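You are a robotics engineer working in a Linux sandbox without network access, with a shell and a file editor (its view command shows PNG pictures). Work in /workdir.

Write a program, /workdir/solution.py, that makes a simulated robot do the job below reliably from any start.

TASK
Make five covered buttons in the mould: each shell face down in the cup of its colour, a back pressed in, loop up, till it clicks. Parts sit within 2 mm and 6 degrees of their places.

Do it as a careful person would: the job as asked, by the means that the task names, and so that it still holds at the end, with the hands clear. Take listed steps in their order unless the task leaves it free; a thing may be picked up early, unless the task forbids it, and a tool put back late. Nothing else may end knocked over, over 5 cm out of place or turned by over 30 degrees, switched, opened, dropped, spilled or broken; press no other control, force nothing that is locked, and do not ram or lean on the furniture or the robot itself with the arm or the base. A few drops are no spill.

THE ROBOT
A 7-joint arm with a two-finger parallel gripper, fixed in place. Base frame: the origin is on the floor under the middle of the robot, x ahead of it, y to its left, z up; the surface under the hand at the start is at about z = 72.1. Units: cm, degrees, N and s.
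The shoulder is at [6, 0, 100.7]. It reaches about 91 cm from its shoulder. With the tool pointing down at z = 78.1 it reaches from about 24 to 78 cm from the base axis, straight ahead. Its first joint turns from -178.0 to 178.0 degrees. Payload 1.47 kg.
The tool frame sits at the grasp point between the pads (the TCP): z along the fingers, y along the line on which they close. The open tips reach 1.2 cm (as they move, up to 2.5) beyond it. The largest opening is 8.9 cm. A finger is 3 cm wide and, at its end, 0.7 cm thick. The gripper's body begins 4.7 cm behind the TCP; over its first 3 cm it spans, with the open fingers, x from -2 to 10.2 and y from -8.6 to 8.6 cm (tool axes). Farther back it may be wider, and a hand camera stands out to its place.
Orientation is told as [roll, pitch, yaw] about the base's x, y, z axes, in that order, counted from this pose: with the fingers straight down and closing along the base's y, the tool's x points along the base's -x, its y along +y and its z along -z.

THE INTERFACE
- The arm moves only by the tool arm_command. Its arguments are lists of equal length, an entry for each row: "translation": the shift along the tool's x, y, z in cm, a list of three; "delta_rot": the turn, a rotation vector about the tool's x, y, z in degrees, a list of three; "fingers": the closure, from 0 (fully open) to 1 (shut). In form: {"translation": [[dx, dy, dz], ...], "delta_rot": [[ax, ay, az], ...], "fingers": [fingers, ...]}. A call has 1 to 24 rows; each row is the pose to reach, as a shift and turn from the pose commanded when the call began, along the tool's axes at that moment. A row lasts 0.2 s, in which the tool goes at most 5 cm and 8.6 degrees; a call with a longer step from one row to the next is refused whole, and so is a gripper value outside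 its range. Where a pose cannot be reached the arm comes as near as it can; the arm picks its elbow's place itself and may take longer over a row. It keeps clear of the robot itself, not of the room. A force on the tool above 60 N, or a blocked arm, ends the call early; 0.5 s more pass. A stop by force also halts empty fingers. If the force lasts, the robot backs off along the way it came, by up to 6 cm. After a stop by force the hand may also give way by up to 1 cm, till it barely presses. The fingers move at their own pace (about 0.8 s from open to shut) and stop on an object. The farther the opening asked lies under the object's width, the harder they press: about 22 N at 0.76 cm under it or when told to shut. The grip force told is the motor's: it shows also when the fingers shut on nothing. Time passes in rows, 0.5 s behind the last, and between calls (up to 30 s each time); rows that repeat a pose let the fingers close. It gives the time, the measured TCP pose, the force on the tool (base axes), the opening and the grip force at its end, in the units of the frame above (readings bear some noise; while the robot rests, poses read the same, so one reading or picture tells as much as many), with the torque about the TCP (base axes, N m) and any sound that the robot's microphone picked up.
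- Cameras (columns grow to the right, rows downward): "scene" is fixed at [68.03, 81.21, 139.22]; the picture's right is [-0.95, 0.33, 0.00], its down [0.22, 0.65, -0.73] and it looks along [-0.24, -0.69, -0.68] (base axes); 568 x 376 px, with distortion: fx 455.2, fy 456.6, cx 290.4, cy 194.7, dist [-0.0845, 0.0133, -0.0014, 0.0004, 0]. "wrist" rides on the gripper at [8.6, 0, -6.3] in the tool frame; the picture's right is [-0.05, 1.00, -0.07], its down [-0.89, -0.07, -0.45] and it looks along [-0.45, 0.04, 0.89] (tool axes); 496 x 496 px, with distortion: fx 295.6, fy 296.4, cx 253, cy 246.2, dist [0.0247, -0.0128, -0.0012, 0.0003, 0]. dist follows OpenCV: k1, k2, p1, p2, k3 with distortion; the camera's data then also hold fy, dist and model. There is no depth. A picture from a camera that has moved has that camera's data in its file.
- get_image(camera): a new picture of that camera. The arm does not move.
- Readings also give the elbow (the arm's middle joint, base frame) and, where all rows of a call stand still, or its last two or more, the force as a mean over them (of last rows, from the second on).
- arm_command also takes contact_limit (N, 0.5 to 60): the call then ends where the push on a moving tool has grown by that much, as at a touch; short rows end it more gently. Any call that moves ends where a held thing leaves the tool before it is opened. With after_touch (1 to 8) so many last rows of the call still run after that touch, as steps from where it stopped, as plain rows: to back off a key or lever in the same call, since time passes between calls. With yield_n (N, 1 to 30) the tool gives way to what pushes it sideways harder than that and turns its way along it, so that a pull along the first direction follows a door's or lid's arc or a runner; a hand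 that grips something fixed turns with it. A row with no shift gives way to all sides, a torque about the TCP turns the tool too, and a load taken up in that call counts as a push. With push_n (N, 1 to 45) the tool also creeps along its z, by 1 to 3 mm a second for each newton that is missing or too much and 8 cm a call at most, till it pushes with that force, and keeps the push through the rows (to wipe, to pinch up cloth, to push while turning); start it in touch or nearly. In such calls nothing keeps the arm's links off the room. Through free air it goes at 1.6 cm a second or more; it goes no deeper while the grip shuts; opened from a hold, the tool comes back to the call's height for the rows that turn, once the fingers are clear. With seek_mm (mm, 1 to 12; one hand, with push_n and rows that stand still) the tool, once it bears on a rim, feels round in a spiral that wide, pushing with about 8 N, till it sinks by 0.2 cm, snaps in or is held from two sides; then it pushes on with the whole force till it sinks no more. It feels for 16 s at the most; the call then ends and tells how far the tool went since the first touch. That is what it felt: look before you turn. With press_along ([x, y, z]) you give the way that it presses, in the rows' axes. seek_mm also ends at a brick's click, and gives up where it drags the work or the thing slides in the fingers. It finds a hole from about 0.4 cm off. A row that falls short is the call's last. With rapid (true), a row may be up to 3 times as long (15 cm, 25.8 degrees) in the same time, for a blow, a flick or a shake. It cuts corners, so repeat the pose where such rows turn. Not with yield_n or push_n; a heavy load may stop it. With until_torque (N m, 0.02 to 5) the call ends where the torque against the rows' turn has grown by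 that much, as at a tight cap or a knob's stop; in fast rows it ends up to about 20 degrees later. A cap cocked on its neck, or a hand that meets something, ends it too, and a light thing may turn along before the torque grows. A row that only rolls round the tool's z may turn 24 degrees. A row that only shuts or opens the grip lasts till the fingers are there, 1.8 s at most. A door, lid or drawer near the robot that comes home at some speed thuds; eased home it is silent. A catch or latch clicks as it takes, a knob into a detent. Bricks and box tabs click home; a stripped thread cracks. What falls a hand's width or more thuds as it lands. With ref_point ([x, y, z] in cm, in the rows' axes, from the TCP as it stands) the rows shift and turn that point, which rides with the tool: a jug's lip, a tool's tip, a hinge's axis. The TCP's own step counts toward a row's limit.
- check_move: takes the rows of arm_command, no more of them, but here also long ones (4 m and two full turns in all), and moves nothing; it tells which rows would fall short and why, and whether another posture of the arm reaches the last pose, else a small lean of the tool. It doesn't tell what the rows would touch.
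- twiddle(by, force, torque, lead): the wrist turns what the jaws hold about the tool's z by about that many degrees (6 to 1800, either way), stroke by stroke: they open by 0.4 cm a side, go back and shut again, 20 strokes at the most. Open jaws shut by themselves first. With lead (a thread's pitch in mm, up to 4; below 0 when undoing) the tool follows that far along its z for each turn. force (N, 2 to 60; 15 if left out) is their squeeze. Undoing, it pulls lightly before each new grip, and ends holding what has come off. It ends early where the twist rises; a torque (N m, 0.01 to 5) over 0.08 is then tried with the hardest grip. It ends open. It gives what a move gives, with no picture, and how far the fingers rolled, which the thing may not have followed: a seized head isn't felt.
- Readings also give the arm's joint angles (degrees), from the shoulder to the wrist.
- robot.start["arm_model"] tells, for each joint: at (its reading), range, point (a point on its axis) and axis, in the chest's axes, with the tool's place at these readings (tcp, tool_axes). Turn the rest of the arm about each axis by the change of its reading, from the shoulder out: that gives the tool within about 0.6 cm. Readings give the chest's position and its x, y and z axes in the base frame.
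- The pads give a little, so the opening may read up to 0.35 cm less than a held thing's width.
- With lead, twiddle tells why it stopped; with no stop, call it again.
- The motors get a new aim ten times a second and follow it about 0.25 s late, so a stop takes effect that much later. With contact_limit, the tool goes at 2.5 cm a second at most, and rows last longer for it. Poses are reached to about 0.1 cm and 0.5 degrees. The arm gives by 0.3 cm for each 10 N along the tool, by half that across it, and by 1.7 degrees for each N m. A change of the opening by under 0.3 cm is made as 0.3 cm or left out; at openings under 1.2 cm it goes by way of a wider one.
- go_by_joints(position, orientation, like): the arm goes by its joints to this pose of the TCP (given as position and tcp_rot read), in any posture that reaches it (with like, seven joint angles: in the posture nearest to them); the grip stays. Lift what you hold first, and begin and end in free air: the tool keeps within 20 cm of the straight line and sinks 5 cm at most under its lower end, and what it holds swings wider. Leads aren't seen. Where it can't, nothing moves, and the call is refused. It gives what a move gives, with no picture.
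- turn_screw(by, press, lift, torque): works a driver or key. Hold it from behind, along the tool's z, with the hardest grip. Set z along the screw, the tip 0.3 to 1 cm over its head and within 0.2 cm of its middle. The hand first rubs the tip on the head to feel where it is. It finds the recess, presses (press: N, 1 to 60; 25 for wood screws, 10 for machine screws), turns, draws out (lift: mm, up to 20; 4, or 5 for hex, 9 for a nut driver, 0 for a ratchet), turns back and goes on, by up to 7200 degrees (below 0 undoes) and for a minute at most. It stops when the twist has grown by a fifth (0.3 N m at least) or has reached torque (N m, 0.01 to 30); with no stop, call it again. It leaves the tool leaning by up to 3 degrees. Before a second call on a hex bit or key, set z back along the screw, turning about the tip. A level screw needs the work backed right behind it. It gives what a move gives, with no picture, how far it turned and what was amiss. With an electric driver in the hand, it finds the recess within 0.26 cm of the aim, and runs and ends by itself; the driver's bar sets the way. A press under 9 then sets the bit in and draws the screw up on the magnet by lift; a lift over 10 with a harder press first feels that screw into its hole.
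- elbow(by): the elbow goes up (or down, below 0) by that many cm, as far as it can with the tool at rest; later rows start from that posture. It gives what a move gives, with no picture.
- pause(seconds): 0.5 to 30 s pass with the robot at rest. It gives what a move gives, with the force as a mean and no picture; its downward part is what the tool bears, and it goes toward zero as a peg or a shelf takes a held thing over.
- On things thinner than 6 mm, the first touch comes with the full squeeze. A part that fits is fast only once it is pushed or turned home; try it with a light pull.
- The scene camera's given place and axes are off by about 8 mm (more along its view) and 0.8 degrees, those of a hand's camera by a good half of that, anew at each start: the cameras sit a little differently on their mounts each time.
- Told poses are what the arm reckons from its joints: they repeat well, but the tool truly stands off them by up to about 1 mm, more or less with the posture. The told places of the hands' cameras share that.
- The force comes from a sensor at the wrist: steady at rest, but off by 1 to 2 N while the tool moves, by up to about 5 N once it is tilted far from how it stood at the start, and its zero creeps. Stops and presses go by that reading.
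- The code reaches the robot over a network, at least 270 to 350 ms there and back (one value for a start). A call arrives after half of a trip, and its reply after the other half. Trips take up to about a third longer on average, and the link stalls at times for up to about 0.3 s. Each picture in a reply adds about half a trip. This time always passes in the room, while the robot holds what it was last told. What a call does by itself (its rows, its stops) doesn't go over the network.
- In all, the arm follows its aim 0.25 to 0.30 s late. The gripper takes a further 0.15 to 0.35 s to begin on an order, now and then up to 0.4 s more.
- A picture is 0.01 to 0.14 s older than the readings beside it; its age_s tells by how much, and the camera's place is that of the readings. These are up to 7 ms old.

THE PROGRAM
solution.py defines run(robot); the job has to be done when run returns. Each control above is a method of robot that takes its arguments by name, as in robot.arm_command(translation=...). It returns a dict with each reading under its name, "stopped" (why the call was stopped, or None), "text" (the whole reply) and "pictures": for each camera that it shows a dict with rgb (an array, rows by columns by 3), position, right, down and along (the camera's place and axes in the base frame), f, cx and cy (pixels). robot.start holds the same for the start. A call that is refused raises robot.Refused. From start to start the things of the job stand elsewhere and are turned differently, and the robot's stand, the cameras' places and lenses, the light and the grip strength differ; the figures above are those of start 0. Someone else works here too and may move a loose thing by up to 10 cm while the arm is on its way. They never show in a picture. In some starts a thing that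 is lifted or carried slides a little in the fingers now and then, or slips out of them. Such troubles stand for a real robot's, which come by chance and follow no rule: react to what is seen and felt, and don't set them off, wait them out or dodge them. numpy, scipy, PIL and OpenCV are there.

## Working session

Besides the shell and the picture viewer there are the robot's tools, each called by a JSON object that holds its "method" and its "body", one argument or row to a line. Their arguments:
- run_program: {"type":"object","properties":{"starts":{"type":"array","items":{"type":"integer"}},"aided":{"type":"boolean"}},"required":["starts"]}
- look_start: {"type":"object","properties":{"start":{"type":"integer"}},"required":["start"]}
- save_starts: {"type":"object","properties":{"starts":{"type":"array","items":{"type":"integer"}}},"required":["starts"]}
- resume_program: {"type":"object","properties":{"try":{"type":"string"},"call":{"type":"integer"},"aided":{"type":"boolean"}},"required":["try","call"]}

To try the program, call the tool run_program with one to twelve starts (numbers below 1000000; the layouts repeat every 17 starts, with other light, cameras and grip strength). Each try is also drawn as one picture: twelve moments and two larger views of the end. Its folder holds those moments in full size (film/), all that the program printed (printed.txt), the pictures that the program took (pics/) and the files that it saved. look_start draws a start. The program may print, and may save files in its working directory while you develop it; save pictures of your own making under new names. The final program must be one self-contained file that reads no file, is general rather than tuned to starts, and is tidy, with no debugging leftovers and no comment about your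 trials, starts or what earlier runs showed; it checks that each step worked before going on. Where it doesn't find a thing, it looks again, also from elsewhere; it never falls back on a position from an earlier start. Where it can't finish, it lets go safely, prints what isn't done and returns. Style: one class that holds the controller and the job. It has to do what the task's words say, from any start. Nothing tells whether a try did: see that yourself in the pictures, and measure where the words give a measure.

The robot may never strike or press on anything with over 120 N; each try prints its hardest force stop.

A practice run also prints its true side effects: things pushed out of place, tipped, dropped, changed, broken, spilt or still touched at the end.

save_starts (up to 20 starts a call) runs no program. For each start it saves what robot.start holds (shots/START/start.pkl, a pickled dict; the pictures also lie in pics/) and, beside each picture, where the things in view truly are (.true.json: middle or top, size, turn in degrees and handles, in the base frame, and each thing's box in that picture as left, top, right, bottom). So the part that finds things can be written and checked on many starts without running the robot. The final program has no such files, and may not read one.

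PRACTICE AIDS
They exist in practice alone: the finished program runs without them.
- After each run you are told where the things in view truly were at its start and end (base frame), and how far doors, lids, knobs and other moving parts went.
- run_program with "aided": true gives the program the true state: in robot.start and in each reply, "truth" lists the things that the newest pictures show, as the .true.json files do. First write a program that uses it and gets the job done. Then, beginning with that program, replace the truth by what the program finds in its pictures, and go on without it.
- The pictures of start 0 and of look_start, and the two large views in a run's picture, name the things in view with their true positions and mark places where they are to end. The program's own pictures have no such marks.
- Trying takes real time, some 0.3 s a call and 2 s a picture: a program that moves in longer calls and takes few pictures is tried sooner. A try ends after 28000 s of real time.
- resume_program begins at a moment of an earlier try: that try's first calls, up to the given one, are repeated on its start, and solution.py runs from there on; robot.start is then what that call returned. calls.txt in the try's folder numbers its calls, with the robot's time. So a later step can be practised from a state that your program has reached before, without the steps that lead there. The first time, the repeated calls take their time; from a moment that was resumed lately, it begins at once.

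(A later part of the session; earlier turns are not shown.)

```bash
cd /workdir && cat src/m_class.py src/n_look.py
```

```text
# ---------------------------------------------------------------- the robot

class ButtonMaker:
    """Holds the robot's controls and does the job.  A step that goes wrong raises RuntimeError."""

    def __init__(self, robot):
        self.robot = robot
        self.reading = robot.start
        model = robot.start["arm_model"]
        joints = np.array(model["point"], float)
        behind = joints[5] - np.array(model["tcp"], float)
        self.shoulder = np.array(robot.start["chest position"], float) + joints[0]
        self.upper_arm = np.linalg.norm(joints[3] - joints[0])
        self.forearm = np.linalg.norm(joints[5] - joints[3])
        self.forearm_crank = np.linalg.norm(np.cross(joints[5] - joints[3], model["axis"][4])) / self.forearm
        self.wrist_back = TIP_REACH - behind @ np.array(model["axis"][6], float)
        self.wrist_aside = np.linalg.norm(np.cross(behind, model["axis"][6]))
        self.read_pose()
        self.camera = (robot.start["pictures"]["wrist"]["position"] - self.pose[:3]) @ self.aim_axes
        self.opening = FULL_OPENING
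        self.mount, self.cast = np.zeros(6), np.zeros(3)
        self.table = TABLE_ABOUT
        self.layout = self.colours = self.edge = self.wood = self.room = self.held = self.lost = None
        self.parts, self.failed_grasps = [], []
        self.seated, self.clicked = set(), set()
        self.random = np.random.default_rng(0)

    # ---- the arm's shape

    def bearing(self, place):
        return np.degrees(np.arctan2(place[..., 1] - self.shoulder[1], place[..., 0] - self.shoulder[0]))

    def polar(self, poses):
        """Poses with x and y exchanged for distance and bearing from the shoulder."""
        distance = np.linalg.norm(poses[..., :2] - self.shoulder[:2], axis=-1)
        return np.concatenate([np.stack([distance, self.bearing(poses)], -1), poses[..., 2:]], -1)

    def cartesian(self, polar):
        xy = self.shoulder[:2] + polar[..., :1] * heading(polar[..., 1])[..., :2]
        return np.concatenate([xy, polar[..., 2:]], -1)

    def axes(self, poses):
        """The tool's axes, as columns."""
        level = heading(self.bearing(poses) + poses[..., 3])
        cos, sin = np.cos(np.radians(poses[..., 4:])), np.sin(np.radians(poses[..., 4:]))
        return np.stack([cos * level + sin * UP, np.cross(level, UP), sin * level - cos * UP], -1)

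    def wrist_and_elbow(self, poses):
        """Where they are with the elbow up."""
        along = self.axes(poses)[..., 2]
        reach = poses[..., :3] - self.wrist_back * along - self.shoulder
        reach -= self.wrist_aside * unit(reach - (reach * along).sum(-1, keepdims=True) * along)
        span = np.linalg.norm(reach, axis=-1, keepdims=True)
        way = reach / span
        ahead = (span ** 2 + self.upper_arm ** 2 - self.forearm ** 2) / (2 * span)
        rise = np.sqrt(np.maximum(self.upper_arm ** 2 - ahead ** 2, 0)) * unit(UP - way * way[..., 2:])
        return self.shoulder + reach, self.shoulder + ahead * way + rise

    def wrist_bend(self, poses, wrist, elbow):
        """About the sine of the wrist's bend; near and below 0 its joints would flip over."""
        hinge = heading(self.bearing(wrist) + 90)
        forearm = unit(wrist - elbow)
        under = unit(np.cross(hinge, forearm) - self.forearm_crank * forearm)
        down, aside = ((self.axes(poses)[..., 2] * way).sum(-1) for way in (under, hinge))
        return np.hypot(aside, down.clip(0)) + 0.6 * down.clip(None, 0)

    def hand_balls(self):
        """Balls that enclose the hand: x, y, z from the fingertips in the tool's axes, and radius."""
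        gap = self.opening / 2 + (0.6 if self.held else 0.0)
        half = [[x, gap + 0.35, z, 0.65] for x in (-0.8, 0.0, 0.8) for z in (-0.65, -2.0)]
        half += [[0, gap + 0.8, -4.5, 1.8], [0, gap + 2.2, -7.5, 2.0], [0, gap + 2.5, -10.5, 2.0],
                 [0, 1.8, -11, 4.0], [0, 1.8, -15, 4.0]]
        middle = [[*self.camera - [0, 0, 0.7], 2.5], [-4.5, 0, -13, 2.6], [0, 0, -20, 5.0], [0, 0, -self.wrist_back, 6.0]]
        return np.concatenate([half, np.multiply(half, [1, -1, 1, 1]), middle])

    def room_distance(self, points):
        cells = np.moveaxis(points - self.room.corner, -1, 0)
        return ndimage.map_coordinates(self.room.distances, cells, order=1, mode="nearest")

    def open_ground(self, xy):
        """How far points on the table lie from its edge and from everything on it."""
        spots = at_height(xy, self.table)
        gaps = [plate_distance(xy, self.layout), spots @ self.edge[0] - self.edge[1], self.room_distance(spots + 2 * UP)]
        gaps += [np.linalg.norm(spots - part.foot, axis=-1) - 2 for part in self.parts if part.trust > 0.4]
        return np.min(gaps, 0)

    def low_things(self, xy, parts):
        """How far points lie beside the plate, the cups, what is in them and these parts; and the tops of them all."""
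        scale, cups = self.layout[3], cup_places(self.layout)
        posts = [(cups[cup], CUP_RADIUS[size], CUP_TOP) for cup, size in enumerate(CUP_SIZES)]
        posts += [(cups[cup], SHELL_RADIUS[CUP_SIZES[cup]], CUP_FLOOR + SHELL_TOP) for cup in self.seated]
        posts += [(cups[cup], LOOP_HALF[0], SEAT["back"] + LOOP_TOP) for cup in self.clicked]
        posts += [(part.foot[:2], body_radius(part), BODY_TOP[part.kind]) for part in parts]
        posts += [(part.foot[:2], LOOP_HALF[0], LOOP_TOP) for part in parts if part.kind == "back"]
        sides = [(np.linalg.norm(xy - place, axis=-1) - scale * radius).clip(0) for place, radius, _ in posts]
        tops = [top for _, _, top in posts]
        return np.stack([plate_distance(xy, self.layout), *sides], -1), self.table + scale * np.array([PLATE_TOP, *tops])

    def crowding(self, poses, neighbours=None):
        """0 for poses within reach and well clear of everything, about 1 where something touches.

        The low things on the table, mould and parts, count only if these parts are given."""
        balls = self.hand_balls()
        hand = poses[..., None, :3] + balls[:, :3] @ np.swapaxes(self.axes(poses), -1, -2)
        wrist, elbow = self.wrist_and_elbow(poses)
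        arm = wrist[..., None, :] + (elbow - wrist)[..., None, :] * np.linspace(0, 0.6, 4)[:, None]
        centres, radii = np.concatenate([hand, arm], -2), np.concatenate([balls[:, 3], [7.5, 6.5, 6.0, 6.0]])
        clearance = (self.room_distance(centres) - radii).min(-1)
        span, bend = np.linalg.norm(wrist - self.shoulder, axis=-1), self.wrist_bend(poses, wrist, elbow)
        cost = (1 - clearance / 3).clip(0) ** 2 - clearance.clip(None, 0)
        cost += 3 * (span - (self.upper_arm + self.forearm - 1.6)).clip(0)
        cost += (21 - span).clip(0) + 0.002 * (34 - span).clip(0) ** 2
        cost += 4 * (1 - bend / 0.3).clip(0) ** 2 + 0.15 * (1 - bend / 0.5).clip(0) ** 2
        if neighbours is not None:
            sides, tops = self.low_things(hand[..., :2], neighbours)
            gaps = np.hypot(sides, (hand[..., 2:] - tops).clip(0)).min(-1) - balls[:, 3]
            cost += 0.5 * (1 - gaps.min(-1) / 0.6).clip(0) ** 2
        return cost

    # ---- moving

    def read_pose(self):
        """Take the pose from the last reading."""
        self.aim_axes = axes = tool_axes(self.reading["tcp_rot"])
        tip = np.array(self.reading["position"], float) + TIP_REACH * axes[:, 2]
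        spin = wrap(np.degrees(np.arctan2(axes[0, 1], -axes[1, 1])) - self.bearing(tip))
        self.pose = np.array([*tip, spin, np.degrees(np.arctan2(axes[2, 0], -axes[2, 2]))])

    def force(self):
        return np.array(self.reading.get("mean force", self.reading["wrist_force"]), float)

    def send(self, rows, brace=(0.0, 0.0, 0.0), **options):
        """Run poses as one call, and see that a held part is still there; true if nothing stopped it.

        The brace is a further turn of the hand, for all rows or for each, to make up for a load."""
        rows = np.array(rows, float)
        axes = turn_matrix(brace) @ self.axes(rows)
        shifts = rows[:, :3] - self.pose[:3] - TIP_REACH * (axes[:, :, 2] - self.aim_axes[:, 2])
        self.reading = self.robot.arm_command(
            translation=(shifts @ self.aim_axes).tolist(),
            delta_rot=Rotation.from_matrix(self.aim_axes.T @ axes).as_rotvec(degrees=True).tolist(),
            fingers=[float(np.clip(1 - self.opening / FULL_OPENING, 0, 1))] * len(rows), **options)
        self.pose, self.aim_axes = rows[-1], axes[-1]
        if self.reading["stopped"]:
            self.read_pose()
        if self.held and self.reading["gripper_width"] < self.opening + 0.2:
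            self.lost, self.held, self.opening = self.held, None, self.opening + 1.5
            self.lost.foot = at_height(self.pose[:2] + (rows[0] - self.pose)[:2].clip(-3, 3), self.table)
            raise RuntimeError("the part slipped out of the fingers")
        return not self.reading["stopped"]

    def sweep(self, start, end, stride):
        """Poses on an arc round the shoulder, no more than a stride and a row's turn apart."""
        a, b = self.polar(start), self.polar(end)
        change = b - a
        length = np.linalg.norm([change[0], np.radians(change[1]) * max(a[0], b[0]), change[2]])
        turn = np.hypot(max(abs(change[1] + change[3]), abs(change[3])), change[4])
        count = max(1, int(np.ceil(max(length / stride, turn / 8.0))))
        return self.cartesian(a + change * np.linspace(0, 1, count + 1)[1:, None])

    def move(self, *poses, stride=4.2, **options):
        """Go through poses in free air."""
        stops = [self.pose, *np.array(poses, float)]
        for rows in batches(np.concatenate([self.sweep(a, b, stride) for a, b in zip(stops, stops[1:])])):
            done = self.send(rows, **options)
            self.read_pose()
            if not done or np.any(np.abs(self.pose - rows[-1]) > [0.6, 0.6, 0.6, 4.0, 4.0]):
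                raise RuntimeError(self.reading["stopped"] or "the arm fell short of a pose")

    def route(self, goal):
        """Stops on a short way to a pose, clear of the room; a held part goes round the mould, not across it."""
        ends = self.polar(np.array([self.pose, goal]))
        lowest = [30, -120, min(self.table + HOVER, *ends[:, 2]), -155, LEANS[0]]
        highest = [90, 150, self.table + 35, 155, LEANS[-1]]

        def costs(vias):
            stops = np.insert(vias, [0, vias.shape[1]], ends, axis=1)
            legs = np.diff(stops, axis=1)
            lengths = np.linalg.norm(legs * [1, 1, 2 if self.held else 1, 0.2, 0.4], axis=-1)
            path = self.cartesian(stops[:, :-1, None] + legs[:, :, None] * np.linspace(0, 1, 14)[:, None])
            crowding = self.crowding(path)
            rough = (1 - self.open_ground(path[..., :2]) / 3).clip(0) if self.held else 0.0
            return (lengths * (1 + 30 * crowding + 8 * rough).mean(-1)).sum(1) + 100 * crowding.max((1, 2))

        direct = self.crowding(np.array([self.pose, *self.sweep(self.pose, goal, 2.0)]))
        if direct.max() <= max(direct[0], direct[-1]) + 0.01 and (not self.held or len(direct) < 4):
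            return [goal]
        vias = np.array([ends + [[-inward, 0, up, 0, 0], [-later, 0, up, 0, 0]]
                         for inward in (0, 8, 16, 28) for later in (0, 8, 16, 28) for up in (0, 4, 10, 22)])
        vias = np.concatenate([vias[:, :1], vias.mean(1, keepdims=True), vias[:, 1:]], 1).clip(lowest, highest)
        for spread in np.geomspace(12, 1.5, 20):
            best = vias[np.argsort(costs(vias))[:8]]
            noise = self.random.normal(size=(18, *best.shape)) * (self.random.random((18, *best.shape)) < 0.3)
            tries = (best + noise * spread * [1, 1, 0.7, 5, 1.5]).reshape(-1, *best.shape[1:])
            vias = np.concatenate([best, tries.clip(lowest, highest)])
        return [*self.cartesian(vias[0]), goal]

    def travel(self, goal):
        """Go to a pose round whatever is in the way, after mending a twisted arm or a sagging elbow."""
        joints = self.reading["joint angles"]
        sag = self.wrist_and_elbow(self.pose)[1][2] - self.reading["elbow"][2]
        if not self.held and (joints[5] < -15 or abs(joints[4]) > 130 or abs(joints[2]) > 75):
            self.take_posture(self.bearing(self.pose))
        elif joints[5] > 10 and sag > 1.0:
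            self.reading = self.robot.elbow(by=float(min(sag, 5) + 1))
            self.read_pose()
        self.move(*self.route(goal), stride=3.0 if self.held else 4.2)

    def take_posture(self, bearing):
        """Rise above everything by a way that the arm can go, and go by the joints into the working posture."""
        distance, here, _, spin, lean = self.polar(self.pose)
        top = self.table + SURVEY_HEIGHT + 7
        for goal in self.cartesian(np.array([[min(distance, 64), here, top, spin, lean], [62, here, top, spin, 0],
                                             [56, here - 20, top, 0, 0], [56, here + 20, top, 0, 0]])):
            with contextlib.suppress(RuntimeError):
                self.move(*self.route(goal) if self.room else [goal])
            if self.pose[2] > self.table + SURVEY_HEIGHT:
                break
        else:
            raise RuntimeError("the arm could not rise")
        pose = self.cartesian(np.array([48.0, bearing, top, 0.0, 0.0]))
        turn = Rotation.from_matrix(self.axes(pose) @ POINTING_DOWN).as_euler("xyz", degrees=True)
        self.reading = self.robot.go_by_joints(position=(pose[:3] + TIP_REACH * UP).tolist(), orientation=turn.tolist(),
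                                               like=[float(bearing), 0, 0, 100, 0, 80, 0])
        self.read_pose()

    def drawn_back(self, poses, height=HOVER):
        """Poses drawn back along the fingers, or more steeply, till the tips are this high over the table."""
        along = self.axes(poses)[..., 2]
        slant = along[..., :2] / np.maximum(-along[..., 2:], np.linalg.norm(along[..., :2], axis=-1, keepdims=True))
        shift = at_height(-slant, 1.0) * (self.table + height - poses[..., 2:3])
        return np.concatenate([poses[..., :3] + shift, poses[..., 3:]], -1)

    def set_fingers(self, opening):
        self.opening = opening
        self.send([self.pose] * 2)

    def touch_down(self, pose, above, below):
        """Sink onto a pose till something bears the hand; tells how far above the pose it ends."""
        self.move(raised(pose, above), stride=0.5, contact_limit=6.0)
        for rows in batches(self.sweep(raised(pose, above), raised(pose, -below), 0.08)):
            if not self.send(rows, contact_limit=3.0):
                break
        return self.pose[2] - pose[2]

    # ---- looking

    def look(self):
        view = make_view(self.robot.get_image(camera="wrist")["pictures"]["wrist"], self.reading)
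        remount(view, self.mount)
        mask_hand(view, 0.3 if self.mount.any() else 0.6)
        view.cast = self.cast
        return view

    def find_mould(self):
        """Bring the arm into its working posture, high up, and find the mould roughly."""
        mould = spot_mould(make_view(self.robot.start["pictures"]["scene"]), self.shoulder, 90, self.table)
        first = self.bearing(mould.layout) if mould else 0.0
        self.take_posture(first)
        for bearing in (first, 0, 25, 50, 75, 100, -25, -50, -75):
            self.move(self.cartesian(np.array([52.0, bearing, self.table + SURVEY_HEIGHT, 0.0, 22.0])))
            view = self.look()
            mould = spot_mould(view, self.pose, 35, self.table)
            if mould:
                self.layout, share = outline_mould(view, self.table, mould.layout)
                if share > 0.4 and mould.cost < 0.3:
                    self.colours = mould.colours
                    return view
        raise RuntimeError("the mould was not found")

    def survey(self, shift=0.0):
        """Pictures of the table round the mould, from above everything that stands on it."""
        middle, views = self.bearing(self.layout) + shift, []
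        if self.room:
            self.take_posture(middle)
        for distance, aside, lean in ((42, -18, 25), (52, -42, 25), (74, -40, 30), (62, -22, 28), (77, -18, 36), (74, 0, 30),
                                      (77, 18, 36), (62, 22, 28), (74, 40, 30), (52, 42, 25), (42, 18, 25)):
            self.move(self.cartesian(np.array([distance, middle + aside, self.table + SURVEY_HEIGHT, 0.0, lean])))
            views.append(self.look())
        return views

    def calibrate(self, views, table_spread):
        """Fit the camera's mount, the table's height and the mould to the pictures that show it."""
        used = []
        for view in views:
            mould = spot_mould(view, self.layout, 22, self.table)
            layout, share = outline_mould(view, self.table, mould.layout if mould and mould.cost < 0.3 else self.layout)
            if share > 0.5:
                used.append((view, layout))
        if not used:
            raise RuntimeError("the mould went out of sight")
        latest = used[-1][1]
        used = [(view, layout) for view, layout in used if np.abs(cup_places(layout) - cup_places(latest)).max() < 3.0]
        first = [circle for view, layout in used for circle in mould_rings(view, self.table, layout)]

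        def rings_at(x):
            for view in views:
                remount(view, x[:6])
            return [circle for view, _ in used for circle in mould_rings(view, x[6], x[7:])]

        values, _ = fit_rings(rings_at, [*np.zeros(6), self.table, *latest],
                              [0.4, 0.4, 0.7, 0.5, 0.5, 0.5, table_spread, 3, 3, 20, 0.3], (0.1, 0.1, 0.05), first)
        self.mount, self.table, self.layout = values[:6], values[6], values[7:]
        self.cast = colour_cast([view for view, _ in used], self.table, self.layout)
        for view in views:
            remount(view, self.mount)
            mask_hand(view, 0.4)
            view.cast = self.cast
        note('calibrate', len(used), len(views), values)  #DEV

    def take_stock(self, views):
        """List the parts in survey pictures."""
        self.parts = []
        for view in views:
            self.note_parts(view, self.layout, 42)
        self.parts = [part for part in self.parts if part.foot @ self.edge[0] > self.edge[1]]
        note('stock', [(p.kind, p.size, p.colour, p.foot[:2], p.trust) for p in self.parts if p.trust > .3])  #DEV

    def map_table(self, views):
        """Find the table's edge, the parts and what else stands on it."""
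        middle = at_height(self.layout[:2], self.table)
        self.edge = table_edge(views, middle, self.bearing(middle), at_height(cup_places(self.layout), self.table))
        self.wood = wood_tint(views, middle)
        self.take_stock(views)
        sure = [part for part in self.parts if part.trust > 0.6]
        self.room = map_room(views, self.table, self.layout, sure, self.edge, self.wood)

    def note_parts(self, view, centre, half):
        """Bring the list of loose parts up to date round a place; gives those seen there."""
        def worth(part):
            return part.trust ** 2 / part.grain

        seen = [part for part in find_parts(view, centre, half, self.table, self.layout[3])
                if plate_distance(part.foot[:2], self.layout) > 0.5 and self.polar(part.foot)[0] < 92]
        for old in self.parts:
            if (np.abs(old.foot[:2] - centre[:2]).max() < half - 2 and grain(view, old.foot) < 0.1
                    and mask_at(view.open, project(view, old.foot + 1.5 * spokes(6))).all()):
                old.trust *= 0.55
        for part in seen:
            twins = [old for old in self.parts if np.linalg.norm(old.foot - part.foot) < 2.0]
            if all(worth(part) > worth(old) for old in twins):
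                self.forget(part.foot)
                self.parts.append(part)
        return seen

    def forget(self, place):
        self.parts = [part for part in self.parts if np.linalg.norm(part.foot[:2] - place[:2]) > 2.0]

    def sure_parts(self):
        return [part for part in self.parts if part.trust > 0.5]

    def look_at_mould(self, spin, height):
        """A picture of the whole mould from about this spin and height."""
        shifts = grid([-5, 0, 5], [-5, 0, 5], [0, 3, 8, 22], [-50, -25, 0, 25, 50], [0, 12, 25]).reshape(-1, 5)
        poses = [*self.layout[:2], self.table + height, spin, 0] + shifts
        poses[:, 3] = poses[:, 3].clip(SPINS[0], SPINS[-1])
        costs = 20 * self.crowding(poses) + np.abs(shifts) @ [0.03, 0.03, 0.03, 0.005, 0.01]
        self.travel(poses[costs.argmin()])
        return self.look()

    def prepare(self):
        """Find everything, and measure the camera's mount and the table's height."""
        overview = [self.find_mould(), *self.survey()]
        self.calibrate(overview, 0.3)
        self.map_table(overview)
        close = [self.look_at_mould(spin, height) for spin, height in ((-140, 12), (-70, HOVER), (10, 10), (130, HOVER))]
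        self.calibrate(overview + close, 0.7)
        self.opening = 1.5
        spot = self.free_spot(0.0)
        self.travel(self.drawn_back(spot))
        self.table += self.touch_down(spot, 1.2, 1.5)
        touched = self.reading["stopped"]
        note('table', self.table, self.force())  #DEV
        self.move(self.drawn_back(spot))
        if not touched:
            raise RuntimeError("the table was not felt")
        self.calibrate(overview + close, 0.001)
        self.map_table(overview)

    def track_mould(self, view):
        """Measure the mould anew, also if it was moved; false if the picture doesn't show it well."""
        def settle(layout):
            values, share = fit_rings(lambda x: mould_rings(view, self.table, np.append(x, self.layout[3])),
                                      layout[:3], [1.0, 1.0, 10.0], (0.2, 0.1, 0.08))
            note('track', values - self.layout[:3], share)  #DEV
            if share > 0.6:
                self.layout[:3] = values
            return share > 0.6

        if settle(self.layout):
            return True
        mould = spot_mould(view, self.layout, 24, self.table)
        return settle(outline_mould(view, self.table, mould.layout if mould else self.layout)[0])

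    def regain_mould(self):
        for spin, height in ((self.pose[3], 16), (0, 26), (90, 26), (-90, 26)):
            view = self.look_at_mould(spin, height)
            if self.track_mould(view):
                return view
        raise RuntimeError("the mould went out of sight")
```

```bash
cd /workdir && cat src/o_job.py
```

```text
    # ---- taking a part

    def best_pose(self, poses, costs, neighbours=None):
        """The one of these low poses that is best to come down to."""
        costs = costs + self.crowding(poses, neighbours) + self.crowding(self.drawn_back(poses))
        note('best', poses[(costs + 1e-4 * (np.abs(poses[:, 3] - self.pose[3]) + 0.5 * np.abs(poses[:, 3]))).argmin()], costs.min())  #DEV
        return (costs + 1e-4 * (np.abs(poses[:, 3] - self.pose[3]) + 0.5 * np.abs(poses[:, 3]))).argmin()

    def screening(self, poses, place):
        """How much of the camera's line of sight to a place runs through other things."""
        camera = poses[:, :3] + self.axes(poses) @ self.camera
        line = place + (camera - place)[:, None] * np.linspace(0.1, 0.9, 12)[:, None]
        return (1 - self.room_distance(line) / 1.5).clip(0, 1.5).mean(1)

    def plan_grasp(self, part):
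        """A pose to grip a part at, by its loop or across its rim, and whether it then sits square in the hand."""
        scale = self.layout[3]
        neighbours = [other for other in self.sure_parts() if np.linalg.norm((other.foot - part.foot)[:2]) > 2.0]
        by_loop = part.kind == "back" and tilt(part.axis) < (50 if part.foot[2] > self.table + PLATE_TOP else 18)
        if by_loop:
            part.width, self.opening = 2 * scale * LOOP_HALF[1], 2.2
            handle, depth, aligned = part.foot + scale * LOOP_TOP * part.axis, scale * LOOP_GRIP, part.loop
        else:
            part.width = 2 * scale * body_radius(part)
            self.opening = part.width + 1.2
            handle = part.foot + scale * BODY_TOP[part.kind] * (1 + part.axis[2]) / 2 * part.axis
            depth, aligned = scale * RIM_GRIP + 0.3 * part.astray, np.degrees(np.arctan2(part.axis[1], part.axis[0]))
        aligned -= self.bearing(handle)
        choices = grid(*handle[:, None], SPINS + wrap(aligned, 5), LEANS, 0.35 * np.arange(-3, 4)).reshape(-1, 6)
        poses, (spins, leans, shifts) = choices[:, :5], choices[:, 3:].T
        axes = self.axes(poses)
        poses[:, :3] += shifts[:, None] * axes[..., 0] + depth * axes[..., 2]

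        across = np.outer([-1, 1], [part.width / 2 + 0.1, self.opening / 2, self.opening / 2 + 0.65]).ravel()
        ends = grid(np.linspace(-FINGER_HALF, FINGER_HALF, 7), across, [0.0]).reshape(-1, 3)
        edges = grid([-FINGER_HALF, FINGER_HALF], across, [-0.35, -0.7, -1.05, -1.4, -1.9, -2.5]).reshape(-1, 3)
        corners = poses[:, None, :3] + np.concatenate([ends, edges]) @ np.swapaxes(axes, 1, 2)
        sides, tops = self.low_things(corners[..., :2], neighbours)
        sunk = np.where(sides < 0.2, tops, self.table + 0.12).max(-1) - corners[..., 2]
        if by_loop:
            over = (corners - part.foot) @ frame(part.axis) / scale
            on_disc = np.linalg.norm(over[..., :2], axis=-1) < body_radius(part) + 0.2
            sunk = np.where(on_disc, np.maximum(sunk, scale * (DISC_TOP - over[..., 2]) / part.axis[2]), sunk)
        lifts = (sunk.max(1) + 0.12).clip(0)
        holds = np.minimum(depth + lifts * axes[:, 2, 2], FINGER_HALF - np.abs(shifts + lifts * axes[:, 2, 0]))
        poses[:, :3] += lifts[:, None] * UP + (TIP_REACH - tip_reach(part.width)) * axes[..., 2]

        upward = part.axis @ axes
        askew = np.abs(wrap(spins - aligned, 180)) * by_loop
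        square = (leans == 0) & (shifts == 0) & (lifts == 0) & (askew < 1)
        costs = 0.3 * ~square + 0.004 * askew + 0.05 * np.abs(shifts) + 5 * (0.55 - holds).clip(0) ** 2
        costs += (1 if by_loop else 10) * upward[:, 1] ** 2 + self.screening(self.drawn_back(poses), part.foot)
        costs += lean_cost(leans) + righting_costs(np.degrees(np.arctan2(upward[:, 0], -upward[:, 2]))).min(1)
        for failed in self.failed_grasps:
            if np.linalg.norm(failed[:3] - handle) < 2.5:
                costs += 0.25 * (axes * self.axes(failed)).sum(1).prod(1) ** 8
        best = self.best_pose(poses, costs, neighbours)
        if not by_loop and not part.astray and self.crowding(poses[best]) > 1:
            self.opening = part.width + 0.55
        note('plan', by_loop, poses[best], 'shift', shifts[best], 'lift', lifts[best], 'hold', holds[best], square[best])  #DEV
        return poses[best], square[best]

    def look_from_elsewhere(self, place, tried):
        """A picture of a place with the camera well away from where it was tried."""
        poses = grid([place[0]], [place[1]], [self.table], SPINS[::4], np.arange(-15.0, 46, 10)).reshape(-1, 5)
        poses = np.concatenate([self.drawn_back(poses, height) for height in (9, 14)])
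        cameras = poses[:, :3] + self.axes(poses) @ self.camera
        costs = 10 * self.crowding(poses) + 2 * self.screening(poses, place) - 2 * unit(cameras - place)[:, 2]
        costs += sum(np.exp(-np.linalg.norm(cameras - view.place, axis=1) / 5) for view in tried)
        self.travel(poses[(costs + 1e-3 * np.abs(poses[:, 3] - self.pose[3])).argmin()])
        return self.look()

    def part_for(self, kind, cup):
        """The shell or a back that a cup needs, as if it lay there."""
        return SimpleNamespace(kind=kind, size=CUP_SIZES[cup], colour=self.colours[cup] if kind == "shell" else None,
                               foot=at_height(cup_places(self.layout)[cup], self.table), grain=0.1)

    def locate(self, need):
        """Look at the likeliest places from close by till such a part shows clearly."""
        def wanted(part):
            return (part.kind, part.size, part.colour) == (need.kind, need.size, need.colour)

        def promise(part):
            doubt = 0.35 if part.grain > 0.1 and (part.kind == need.kind or part.size == need.size) else 0.0
            return min(part.trust, 0.8) * (1.0 if wanted(part) else doubt) - 0.001 * np.linalg.norm(part.foot - self.pose[:3])

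        for shift in (None, 8.0):
            if shift is not None:
                self.take_stock([self.regain_mould(), *self.survey(shift * self.random.uniform(-1, 1))])
            tried = []
            for _ in range(10):
                guess = max(self.parts, key=promise, default=None)
                if guess is None or promise(guess) < 0.1:
                    break
                self.travel(self.drawn_back(self.plan_grasp(guess)[0]))
                for again, least in enumerate((0.6, 0.45, 0.3)):
                    tried.append(self.look_from_elsewhere(guess.foot, tried) if again else self.look())
                    seen = self.note_parts(tried[-1], guess.foot, 14)
                    note('seen', guess.foot, [(p.kind, p.size, p.colour, p.foot[:2], p.trust, p.grain) for p in seen if p.trust > .3])  #DEV
                    here = [part for part in seen if np.linalg.norm(part.foot - guess.foot) < 2.0 and part.trust > least]
                    if here and wanted(here[0]):
                        return here[0]
                    if here or any(wanted(part) and part.trust > 0.7 for part in seen):
                        break
                guess.trust *= 0.5
        self.lost = need
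        raise RuntimeError("the part was not found upright on the table")

    def grip(self, part, pose):
        """Come down on a part, grip it and lift it; true if it is as wide as it should be."""
        hover, opening = self.drawn_back(pose), self.opening
        self.failed_grasps.append(pose)
        if np.abs(hover - self.pose).max() > 2:
            self.travel(hover)
        if abs(self.reading["gripper_width"] - opening) > 0.5:
            self.set_fingers(opening)
        self.move(self.drawn_back(pose, pose[2] - self.table + 2.2), stride=2.0)
        if not self.send(self.sweep(self.pose, pose, 0.4), contact_limit=6.0):
            if self.pose[2] > pose[2] + 0.4:
                raise RuntimeError("the fingers met something")
            self.move(raised(self.pose, 0.1))
        self.set_fingers(max(part.width - 0.9, 0.0))
        self.read_pose()
        excess = self.reading["gripper_width"] - part.width
        note('grip', self.reading["gripper_width"], part.width, (part.foot - self.pose[:3]) @ self.aim_axes, self.reading['grasp_force'])  #DEV
        if not -min(0.4, 0.4 * part.width) < excess < 1.2:
            self.set_fingers(opening)
            raise RuntimeError("the fingers missed the part")
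        part.offset, part.upward = (part.foot - self.pose[:3]) @ self.aim_axes, part.axis @ self.aim_axes
        self.held = part
        self.forget(part.foot)
        self.move(self.drawn_back(pose, HOVER + 2 * part.astray), stride=1.5)
        self.failed_grasps.pop()
        return abs(excess) < 0.25

    def free_spot(self, lean):
        """A pose with the fingertips on a bare part of the table, handy for the hand and the mould."""
        xy = self.layout[:2] + steps(14, 2) * 2.0
        spots = at_height(xy, self.table)
        reach = self.polar(spots)[:, 0]
        gaps = [self.open_ground(xy), self.room_distance(spots + 2 * UP) - 4, 72 - reach, reach - 34 - 0.25 * abs(lean)]
        costs = (5.5 - np.min(gaps, 0)).clip(0) ** 2 / 4 + 0.004 * np.linalg.norm(xy - self.pose[:2], axis=1)
        costs += 0.003 * np.linalg.norm(xy - self.layout[:2], axis=1)
        order = np.argsort(costs)[:40]
        poses = np.array([[*spots[i], spin, lean] for i in order for spin in SPINS[::2]])
        upright = self.crowding(poses * [1, 1, 1, 1, 0]).reshape(len(order), -1).clip(0, 1).mean(1)
        return poses[self.best_pose(poses, np.repeat(costs[order] + upright, len(SPINS[::2])), self.sure_parts())]

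    def set_down(self):
        """Put the held part on a free spot of the table, as nearly upright as the hand can turn it."""
        part = self.held
        spot = self.free_spot(LEANS[righting_costs(np.degrees(np.arctan2(part.upward[0], -part.upward[2]))).argmin()])
        axes = self.axes(spot)
        upward = axes @ part.upward
        pose = np.concatenate([spot[:3] - axes @ part.offset, spot[3:]])
        pose[2] += self.layout[3] * (body_radius(part) * np.hypot(*upward[:2]) - BODY_TOP[part.kind] * min(upward[2], 0))
        pose[2] = max(pose[2], self.table + FINGER_HALF * abs(axes[2, 0]))
        self.travel(self.drawn_back(pose, HOVER + 2 * part.astray))
        self.move(raised(pose, 2.5), stride=2.0)
        self.touch_down(pose, 0.9, 0.8)
        note('set down', spot, self.pose[2] - pose[2], tilt(upward))  #DEV
        part.foot, part.loop, part.trust = spot[:3], self.bearing(pose) + pose[3], 1.0
        self.let_go()

    def let_go(self):
        """Open the fingers a little and draw back; the part counts as lost till it is accounted for."""
        self.lost, self.held = self.held, None
        self.set_fingers(max(self.reading["gripper_width"] + 0.9, 1.6))
        self.move(self.drawn_back(self.pose, HOVER + 2), stride=2.0)

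    def fetch(self, kind, cup):
        """Take a part for a cup squarely; one that lies awkwardly is first brought to a free spot."""
        for last in (False, False, True):
            part = self.locate(self.part_for(kind, cup))
            pose, square = self.plan_grasp(part)
            if self.grip(part, pose) and square and part.trust > 0.6:
                return
            self.set_down()
            if not last:
                self.parts.append(part)
                self.lost = None
        raise RuntimeError("the part could not be gripped squarely")

    # ---- a part that went astray

    def ground(self, xy):
        """The height of the table, the plate, or the floor of a cup or of its shell, under points."""
        heights = [PLATE_TOP * (plate_distance(xy, self.layout * [1, 1, 1, 0.95]) == 0)]
        for cup, place in enumerate(cup_places(self.layout)):
            within = np.linalg.norm(xy - place, axis=-1) < CUP_RADIUS[CUP_SIZES[cup]] * self.layout[3] - 0.2
            heights.append(within * SEAT["back" if cup in self.seated else "shell"])
        return self.table + self.layout[3] * np.max(heights, 0)

    def sight(self, part, views, place, half):
        """Poses round a place in which the pictures show a lost part, the likeliest first."""
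        def chance(poses):
            free = np.linalg.norm(poses[:, None, :2] - taken, axis=-1).min(1) > 2.7
            lowest = poses[:, :3] + 0.7 * scale * body_radius(part) * unit(poses[:, 5:] * poses[:, 3:] - UP)
            free &= lowest[:, 2] > self.ground(lowest[:, :2])
            distance = np.linalg.norm(poses[:, :3] - place, axis=1) / half
            return free * (1 - 0.25 * distance.clip(0, 1)) * (0.85 + 0.15 * np.abs(poses[:, 5]))

        scale, cups = self.layout[3], cup_places(self.layout)
        taken = np.array([self.shoulder[:2], *cups[list(self.seated if part.kind == "shell" else self.clicked)],
                          *(other.foot[:2] for other in self.parts if other.trust > 0.6)])
        line = np.arange(-half, half, 0.5)
        poses = grid(place[0] + line, place[1] + line, self.table + np.arange(0.4, 4, 0.5), [0], [0], [1]).reshape(-1, 6)
        beside, height = plate_distance(poses[:, :2], self.layout), poses[:, 2] - self.table
        poses = poses[((beside < 1) | (height < 2.2)) & ((beside > 0) | (height > PLATE_TOP))
                      & (self.polar(poses)[:, 0] < 88) & (poses[:, :3] @ self.edge[0] > self.edge[1])
                      & (self.room_distance(poses[:, :3]) > 0)]
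        places = off_the_wood(views, self.wood, poses[chance(poses) > 0, :3])
        for view in views:
            view.likeness = likeness(view, part, self.wood)
            mark_cups(view, self.table, self.layout)
        found = []
        for pose, score in spot_drums(views, part, scale, places, chance, self.random) if len(places) else ():
            middle, axis, share = outline_drum(views, part, scale, pose)
            trust = share * min(score / 0.85, 1) * (chance(np.append(middle, axis)[None])[0] > 0)
            beside = plate_distance(middle[:2], self.layout)
            if part.kind == "back" and beside > 1.5 and (0.3 < abs(axis[2]) < 0.8 or middle[2] < self.table + 0.6):
                axis = axis * np.sign(axis[2] * (self.table + 0.75 - middle[2]))  # only its loop can prop it up there
            if axis[2] < 0 and beside == 0:
                trust *= 0.5 if np.linalg.norm(cups - middle[:2], axis=1).min() < 0.8 and part.kind == "shell" else 0.85
            found.append(SimpleNamespace(foot=middle - scale * DRUM[part.kind][0] * axis, axis=axis, trust=trust))
        found.sort(key=lambda one: -one.trust)
        note('sight', len(places), [(f.foot - [0, 0, self.table], tilt(f.axis), f.trust) for f in found[:3]])  #DEV
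        return found

    def examine(self, part, place):
        """Look at a place from four sides; gives the likeliest pose of a lost part near it, if any."""
        views = []
        for _ in range(4):
            views.append(self.look_from_elsewhere(at_height(place[:2], self.table), views))
        for found in self.sight(part, views, place, 20):
            found.loop = sum(loop_streaks(view, found.foot, found.axis, self.layout[3]) for view in views).argmax()
            return found
        return None

    def find_fallen(self, part, place):
        """Tell how a lost part lies near a place; a doubtful sight has to be repeated."""
        first = found = self.examine(part, place)
        if first and first.trust < 0.62:
            found = self.examine(part, first.foot)
        if not found or found.trust < (0.48 if np.linalg.norm(found.foot - first.foot) < 0.6 else 0.62):
            return False
        vars(part).update(vars(found), astray=True)
        return True

    def search_table(self, part):
        """Look for a lost part all over the table, and closely at what might be it."""
        visited = []
        for guess in self.sight(part, self.survey(self.random.uniform(-8, 8)), at_height(self.layout[:2], self.table), 45):
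            if len(visited) < 4 and all(np.linalg.norm(guess.foot - place) > 6 for place in visited):
                visited.append(guess.foot)
                if self.find_fallen(part, guess.foot):
                    return True
        return False

    def retrieve(self):
        """Find the lost part and, unless it fell into its cup, get it to stand upright in the open."""
        part, self.lost = self.lost, None
        for _ in range(7):
            if not self.find_fallen(part, part.foot) and not self.search_table(part):
                break
            flat = tilt(part.axis) < 8
            if flat and abs(part.foot[2] - self.table) < 0.4 and self.open_ground(part.foot[None, :2])[0] > 2.5:
                part.foot, part.axis, part.astray = at_height(part.foot[:2], self.table), UP, False
                self.forget(part.foot)
                self.parts.append(part)
                break
            if flat and part.kind == "shell":
                cup = self.colours.index(part.colour)
                if np.linalg.norm(cup_places(self.layout)[cup] - part.foot[:2]) < 0.4 and self.check_cup(cup, "shell"):
                    self.seated.add(cup)
                    break
            if not self.attempt(lambda: self.grip(part, self.plan_grasp(part)[0]), self.set_down):
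                self.come_up()
        self.lost = None

    # ---- the job

    def in_cup(self, view, cup, kind):
        """Whether the picture shows this cup's shell, or a back in that, lying flat in its middle."""
        floor = self.table + self.layout[3] * SEAT[kind]
        middle = cup_places(self.layout)[cup]
        parts = find_parts(view, middle, 4, floor, self.layout[3])
        note('in cup', kind, [(p.kind, p.size, p.colour, (p.foot - at_height(middle, p.foot[2])) @ view.tool, p.trust) for p in parts])  #DEV
        return any((part.kind, part.size) == (kind, CUP_SIZES[cup]) and part.trust > 0.4
                   and np.linalg.norm(part.foot[:2] - middle) < 0.25 for part in parts)

    def check_cup(self, cup, kind):
        """Whether a part of this kind is home in a cup, seen from here or else from other sides."""
        tried = []
        for again in range(3):
            place = at_height(cup_places(self.layout)[cup], self.table + CUP_TOP)
            tried.append(self.look_from_elsewhere(place, tried) if again else self.look())
            if self.in_cup(tried[-1] if self.track_mould(tried[-1]) else self.regain_mould(), cup, kind):
                return True
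        return False

    def lower_into(self, cup):
        """Bring the held part over a cup, measure the cup from there and lower the part till it rests."""
        def poses():
            foot = at_height(cup_places(self.layout)[cup], self.table + SEAT[self.held.kind] * self.layout[3])
            poses = np.array([[*foot, spin, 0.0] for spin in (self.pose[3], *SPINS)])
            poses[:, :3] -= self.axes(poses) @ self.held.offset
            return poses

        for _ in range(4):
            self.travel(self.drawn_back(poses()[self.best_pose(poses(), 0.0)]))
            if not self.track_mould(self.look()):
                self.regain_mould()
            elif np.linalg.norm(poses()[0, :2] - self.pose[:2]) < 1.0:
                rest = self.touch_down(poses()[0], 1.1, 0.6)
                note(self.held.kind, 'rest', rest)  #DEV
                if rest < -0.35:
                    self.seated.discard(cup)
                if not -0.35 <= rest < 0.42:
                    raise RuntimeError("the part did not come to rest on its seat")
                return
        raise RuntimeError("the cup could not be measured")

    def seat_shell(self, cup):
        self.fetch("shell", cup)
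        self.lower_into(cup)
        self.held.foot = self.part_for("shell", cup).foot
        self.let_go()
        if not self.check_cup(cup, "shell"):
            raise RuntimeError("the shell is not in its cup")
        self.lost = None
        self.seated.add(cup)

    def press(self):
        """Push ever harder, keeping the push straight and the hand level, till a click is heard; then ease off."""
        def clicked():
            return any(sound in str(self.reading.get("heard")) for sound in ("snap", "click"))

        start, idle = self.pose, self.force()
        step = 0.35 * (-0.5 * heading(self.bearing(start)) - UP)  # the arm gives outward as it is pushed up
        push, brace, count = np.zeros(3), np.zeros(3), 0
        while not clicked() and push[2] < 24 and count < 9:
            self.send([self.pose + [*step + (0.015 * push * [1, 1, 0]).clip(-0.15, 0.15), 0, 0]] * 3, brace)
            push, count = self.force() - idle, count + 1
            brace = np.degrees(np.cross(tool_axes(self.reading["tcp_rot"])[:, 2], self.aim_axes[:, 2]))
            note('press', push, self.reading['position'], self.reading['tcp_rot'], self.reading['gripper_width'])  #DEV
        shares = np.array([0.3, 0.6, 0.85, 1, 1, 1, 1, 0.7, 0.35, 0, 0])[:, None]
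        for force in (35, 42, 50):  # these ease within the call, or the arm would count as blocked
            if not clicked() and push[2] >= 24 and not (force > 35 and self.reading["stopped"]):
                more = shares * (force / push[2] - 1)
                self.send(self.pose + more * (count - 0.3) * [*step, 0, 0], (1 + more) * brace)
                note('surge', force, self.reading['stopped'], self.reading['tcp_rot'], self.force())  #DEV
        done = clicked()
        rows = self.sweep(self.pose, start, 0.5)
        self.send(rows, np.linspace(brace * (not self.reading["stopped"]), 0, len(rows) + 1)[1:])
        if not done and not clicked():
            raise RuntimeError("the back did not click")

    def fit_back(self, cup):
        self.fetch("back", cup)
        self.lower_into(cup)
        self.press()
        self.clicked.add(cup)
        self.held = None
        self.let_go()

    def clear_cup(self, cup):
        """See whether a cup holds its shell, and take away a part that lies askew on it."""
        if self.check_cup(cup, "shell"):
            self.seated.add(cup)
            return
        for part in (self.part_for("back", cup), self.part_for("shell", cup)):
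            if part.kind == "shell":
                self.seated.discard(cup)
            found = self.examine(part, part.foot)
            if found and found.trust > 0.5 and np.linalg.norm((found.foot - part.foot)[:2]) < 3:
                self.lost = part
                self.retrieve()
                return

    def come_up(self):
        """Rise from wherever the hand is, and put down what it still holds."""
        self.read_pose()
        self.move(self.drawn_back(self.pose, max(HOVER, self.pose[2] - self.table)))
        if self.held:
            self.set_down()

    def attempt(self, *stages):
        """Run stages till one fails; true if none did."""
        try:
            for stage in stages:
                stage()
        except (RuntimeError, ValueError, self.robot.Refused) as trouble:
            print(f"Trouble: {trouble}")
            note('TROUBLE', str(trouble), self.reading['stopped'])  #DEV
            return False
        return True

    def advance(self, cup, failures):
        """Do the next step for a cup, after tidying up what earlier ones left."""
        if self.held or self.pose[2] < self.table + HOVER:
            self.come_up()
        if self.lost:
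            self.retrieve()
        if failures and failures % 3 == 0:
            self.clear_cup(cup)
        note('STEP', cup, cup in self.seated)  #DEV
        (self.fit_back if cup in self.seated else self.seat_shell)(cup)

    def make_buttons(self):
        """Seat the shells, then fit the backs; a step that fails is tried again."""
        failures = np.zeros(len(CUP_SIZES), int)
        while waiting := [cup for cup in range(len(CUP_SIZES)) if cup not in self.clicked and failures[cup] < 12]:
            cup = min(waiting, key=lambda cup: (failures[cup] // 4, cup in self.seated))
            failures[cup] += not self.attempt(lambda: self.advance(cup, failures[cup]))

    def abandon(self):
        """Lower the held part right where it is, and let it go."""
        self.read_pose()
        self.send(self.sweep(self.pose, self.drawn_back(self.pose, 0.0), 2.5), contact_limit=4.0)
        self.let_go()

    def inspect(self):
        """Look the buttons over, and end with the hand well above the mould."""
        view = self.regain_mould()
        for cup in sorted(self.clicked):
            if not self.in_cup(view, cup, "back") and not self.check_cup(cup, "back"):
                print(f"The {self.colours[cup]} button clicked, but its back doesn't show in place.")
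        self.look_at_mould(self.pose[3], 16)

    def work(self):
        if any(self.attempt(self.prepare) for _ in range(3)):
            self.make_buttons()
            if not self.attempt(self.come_up) and self.held:
                self.attempt(self.abandon)
            self.attempt(self.inspect)
        for colour in PAINT:
            if colour not in [self.colours[cup] for cup in self.clicked]:
                print(f"Not done: the {colour} button.")


def run(robot):
    ButtonMaker(robot).work()
```

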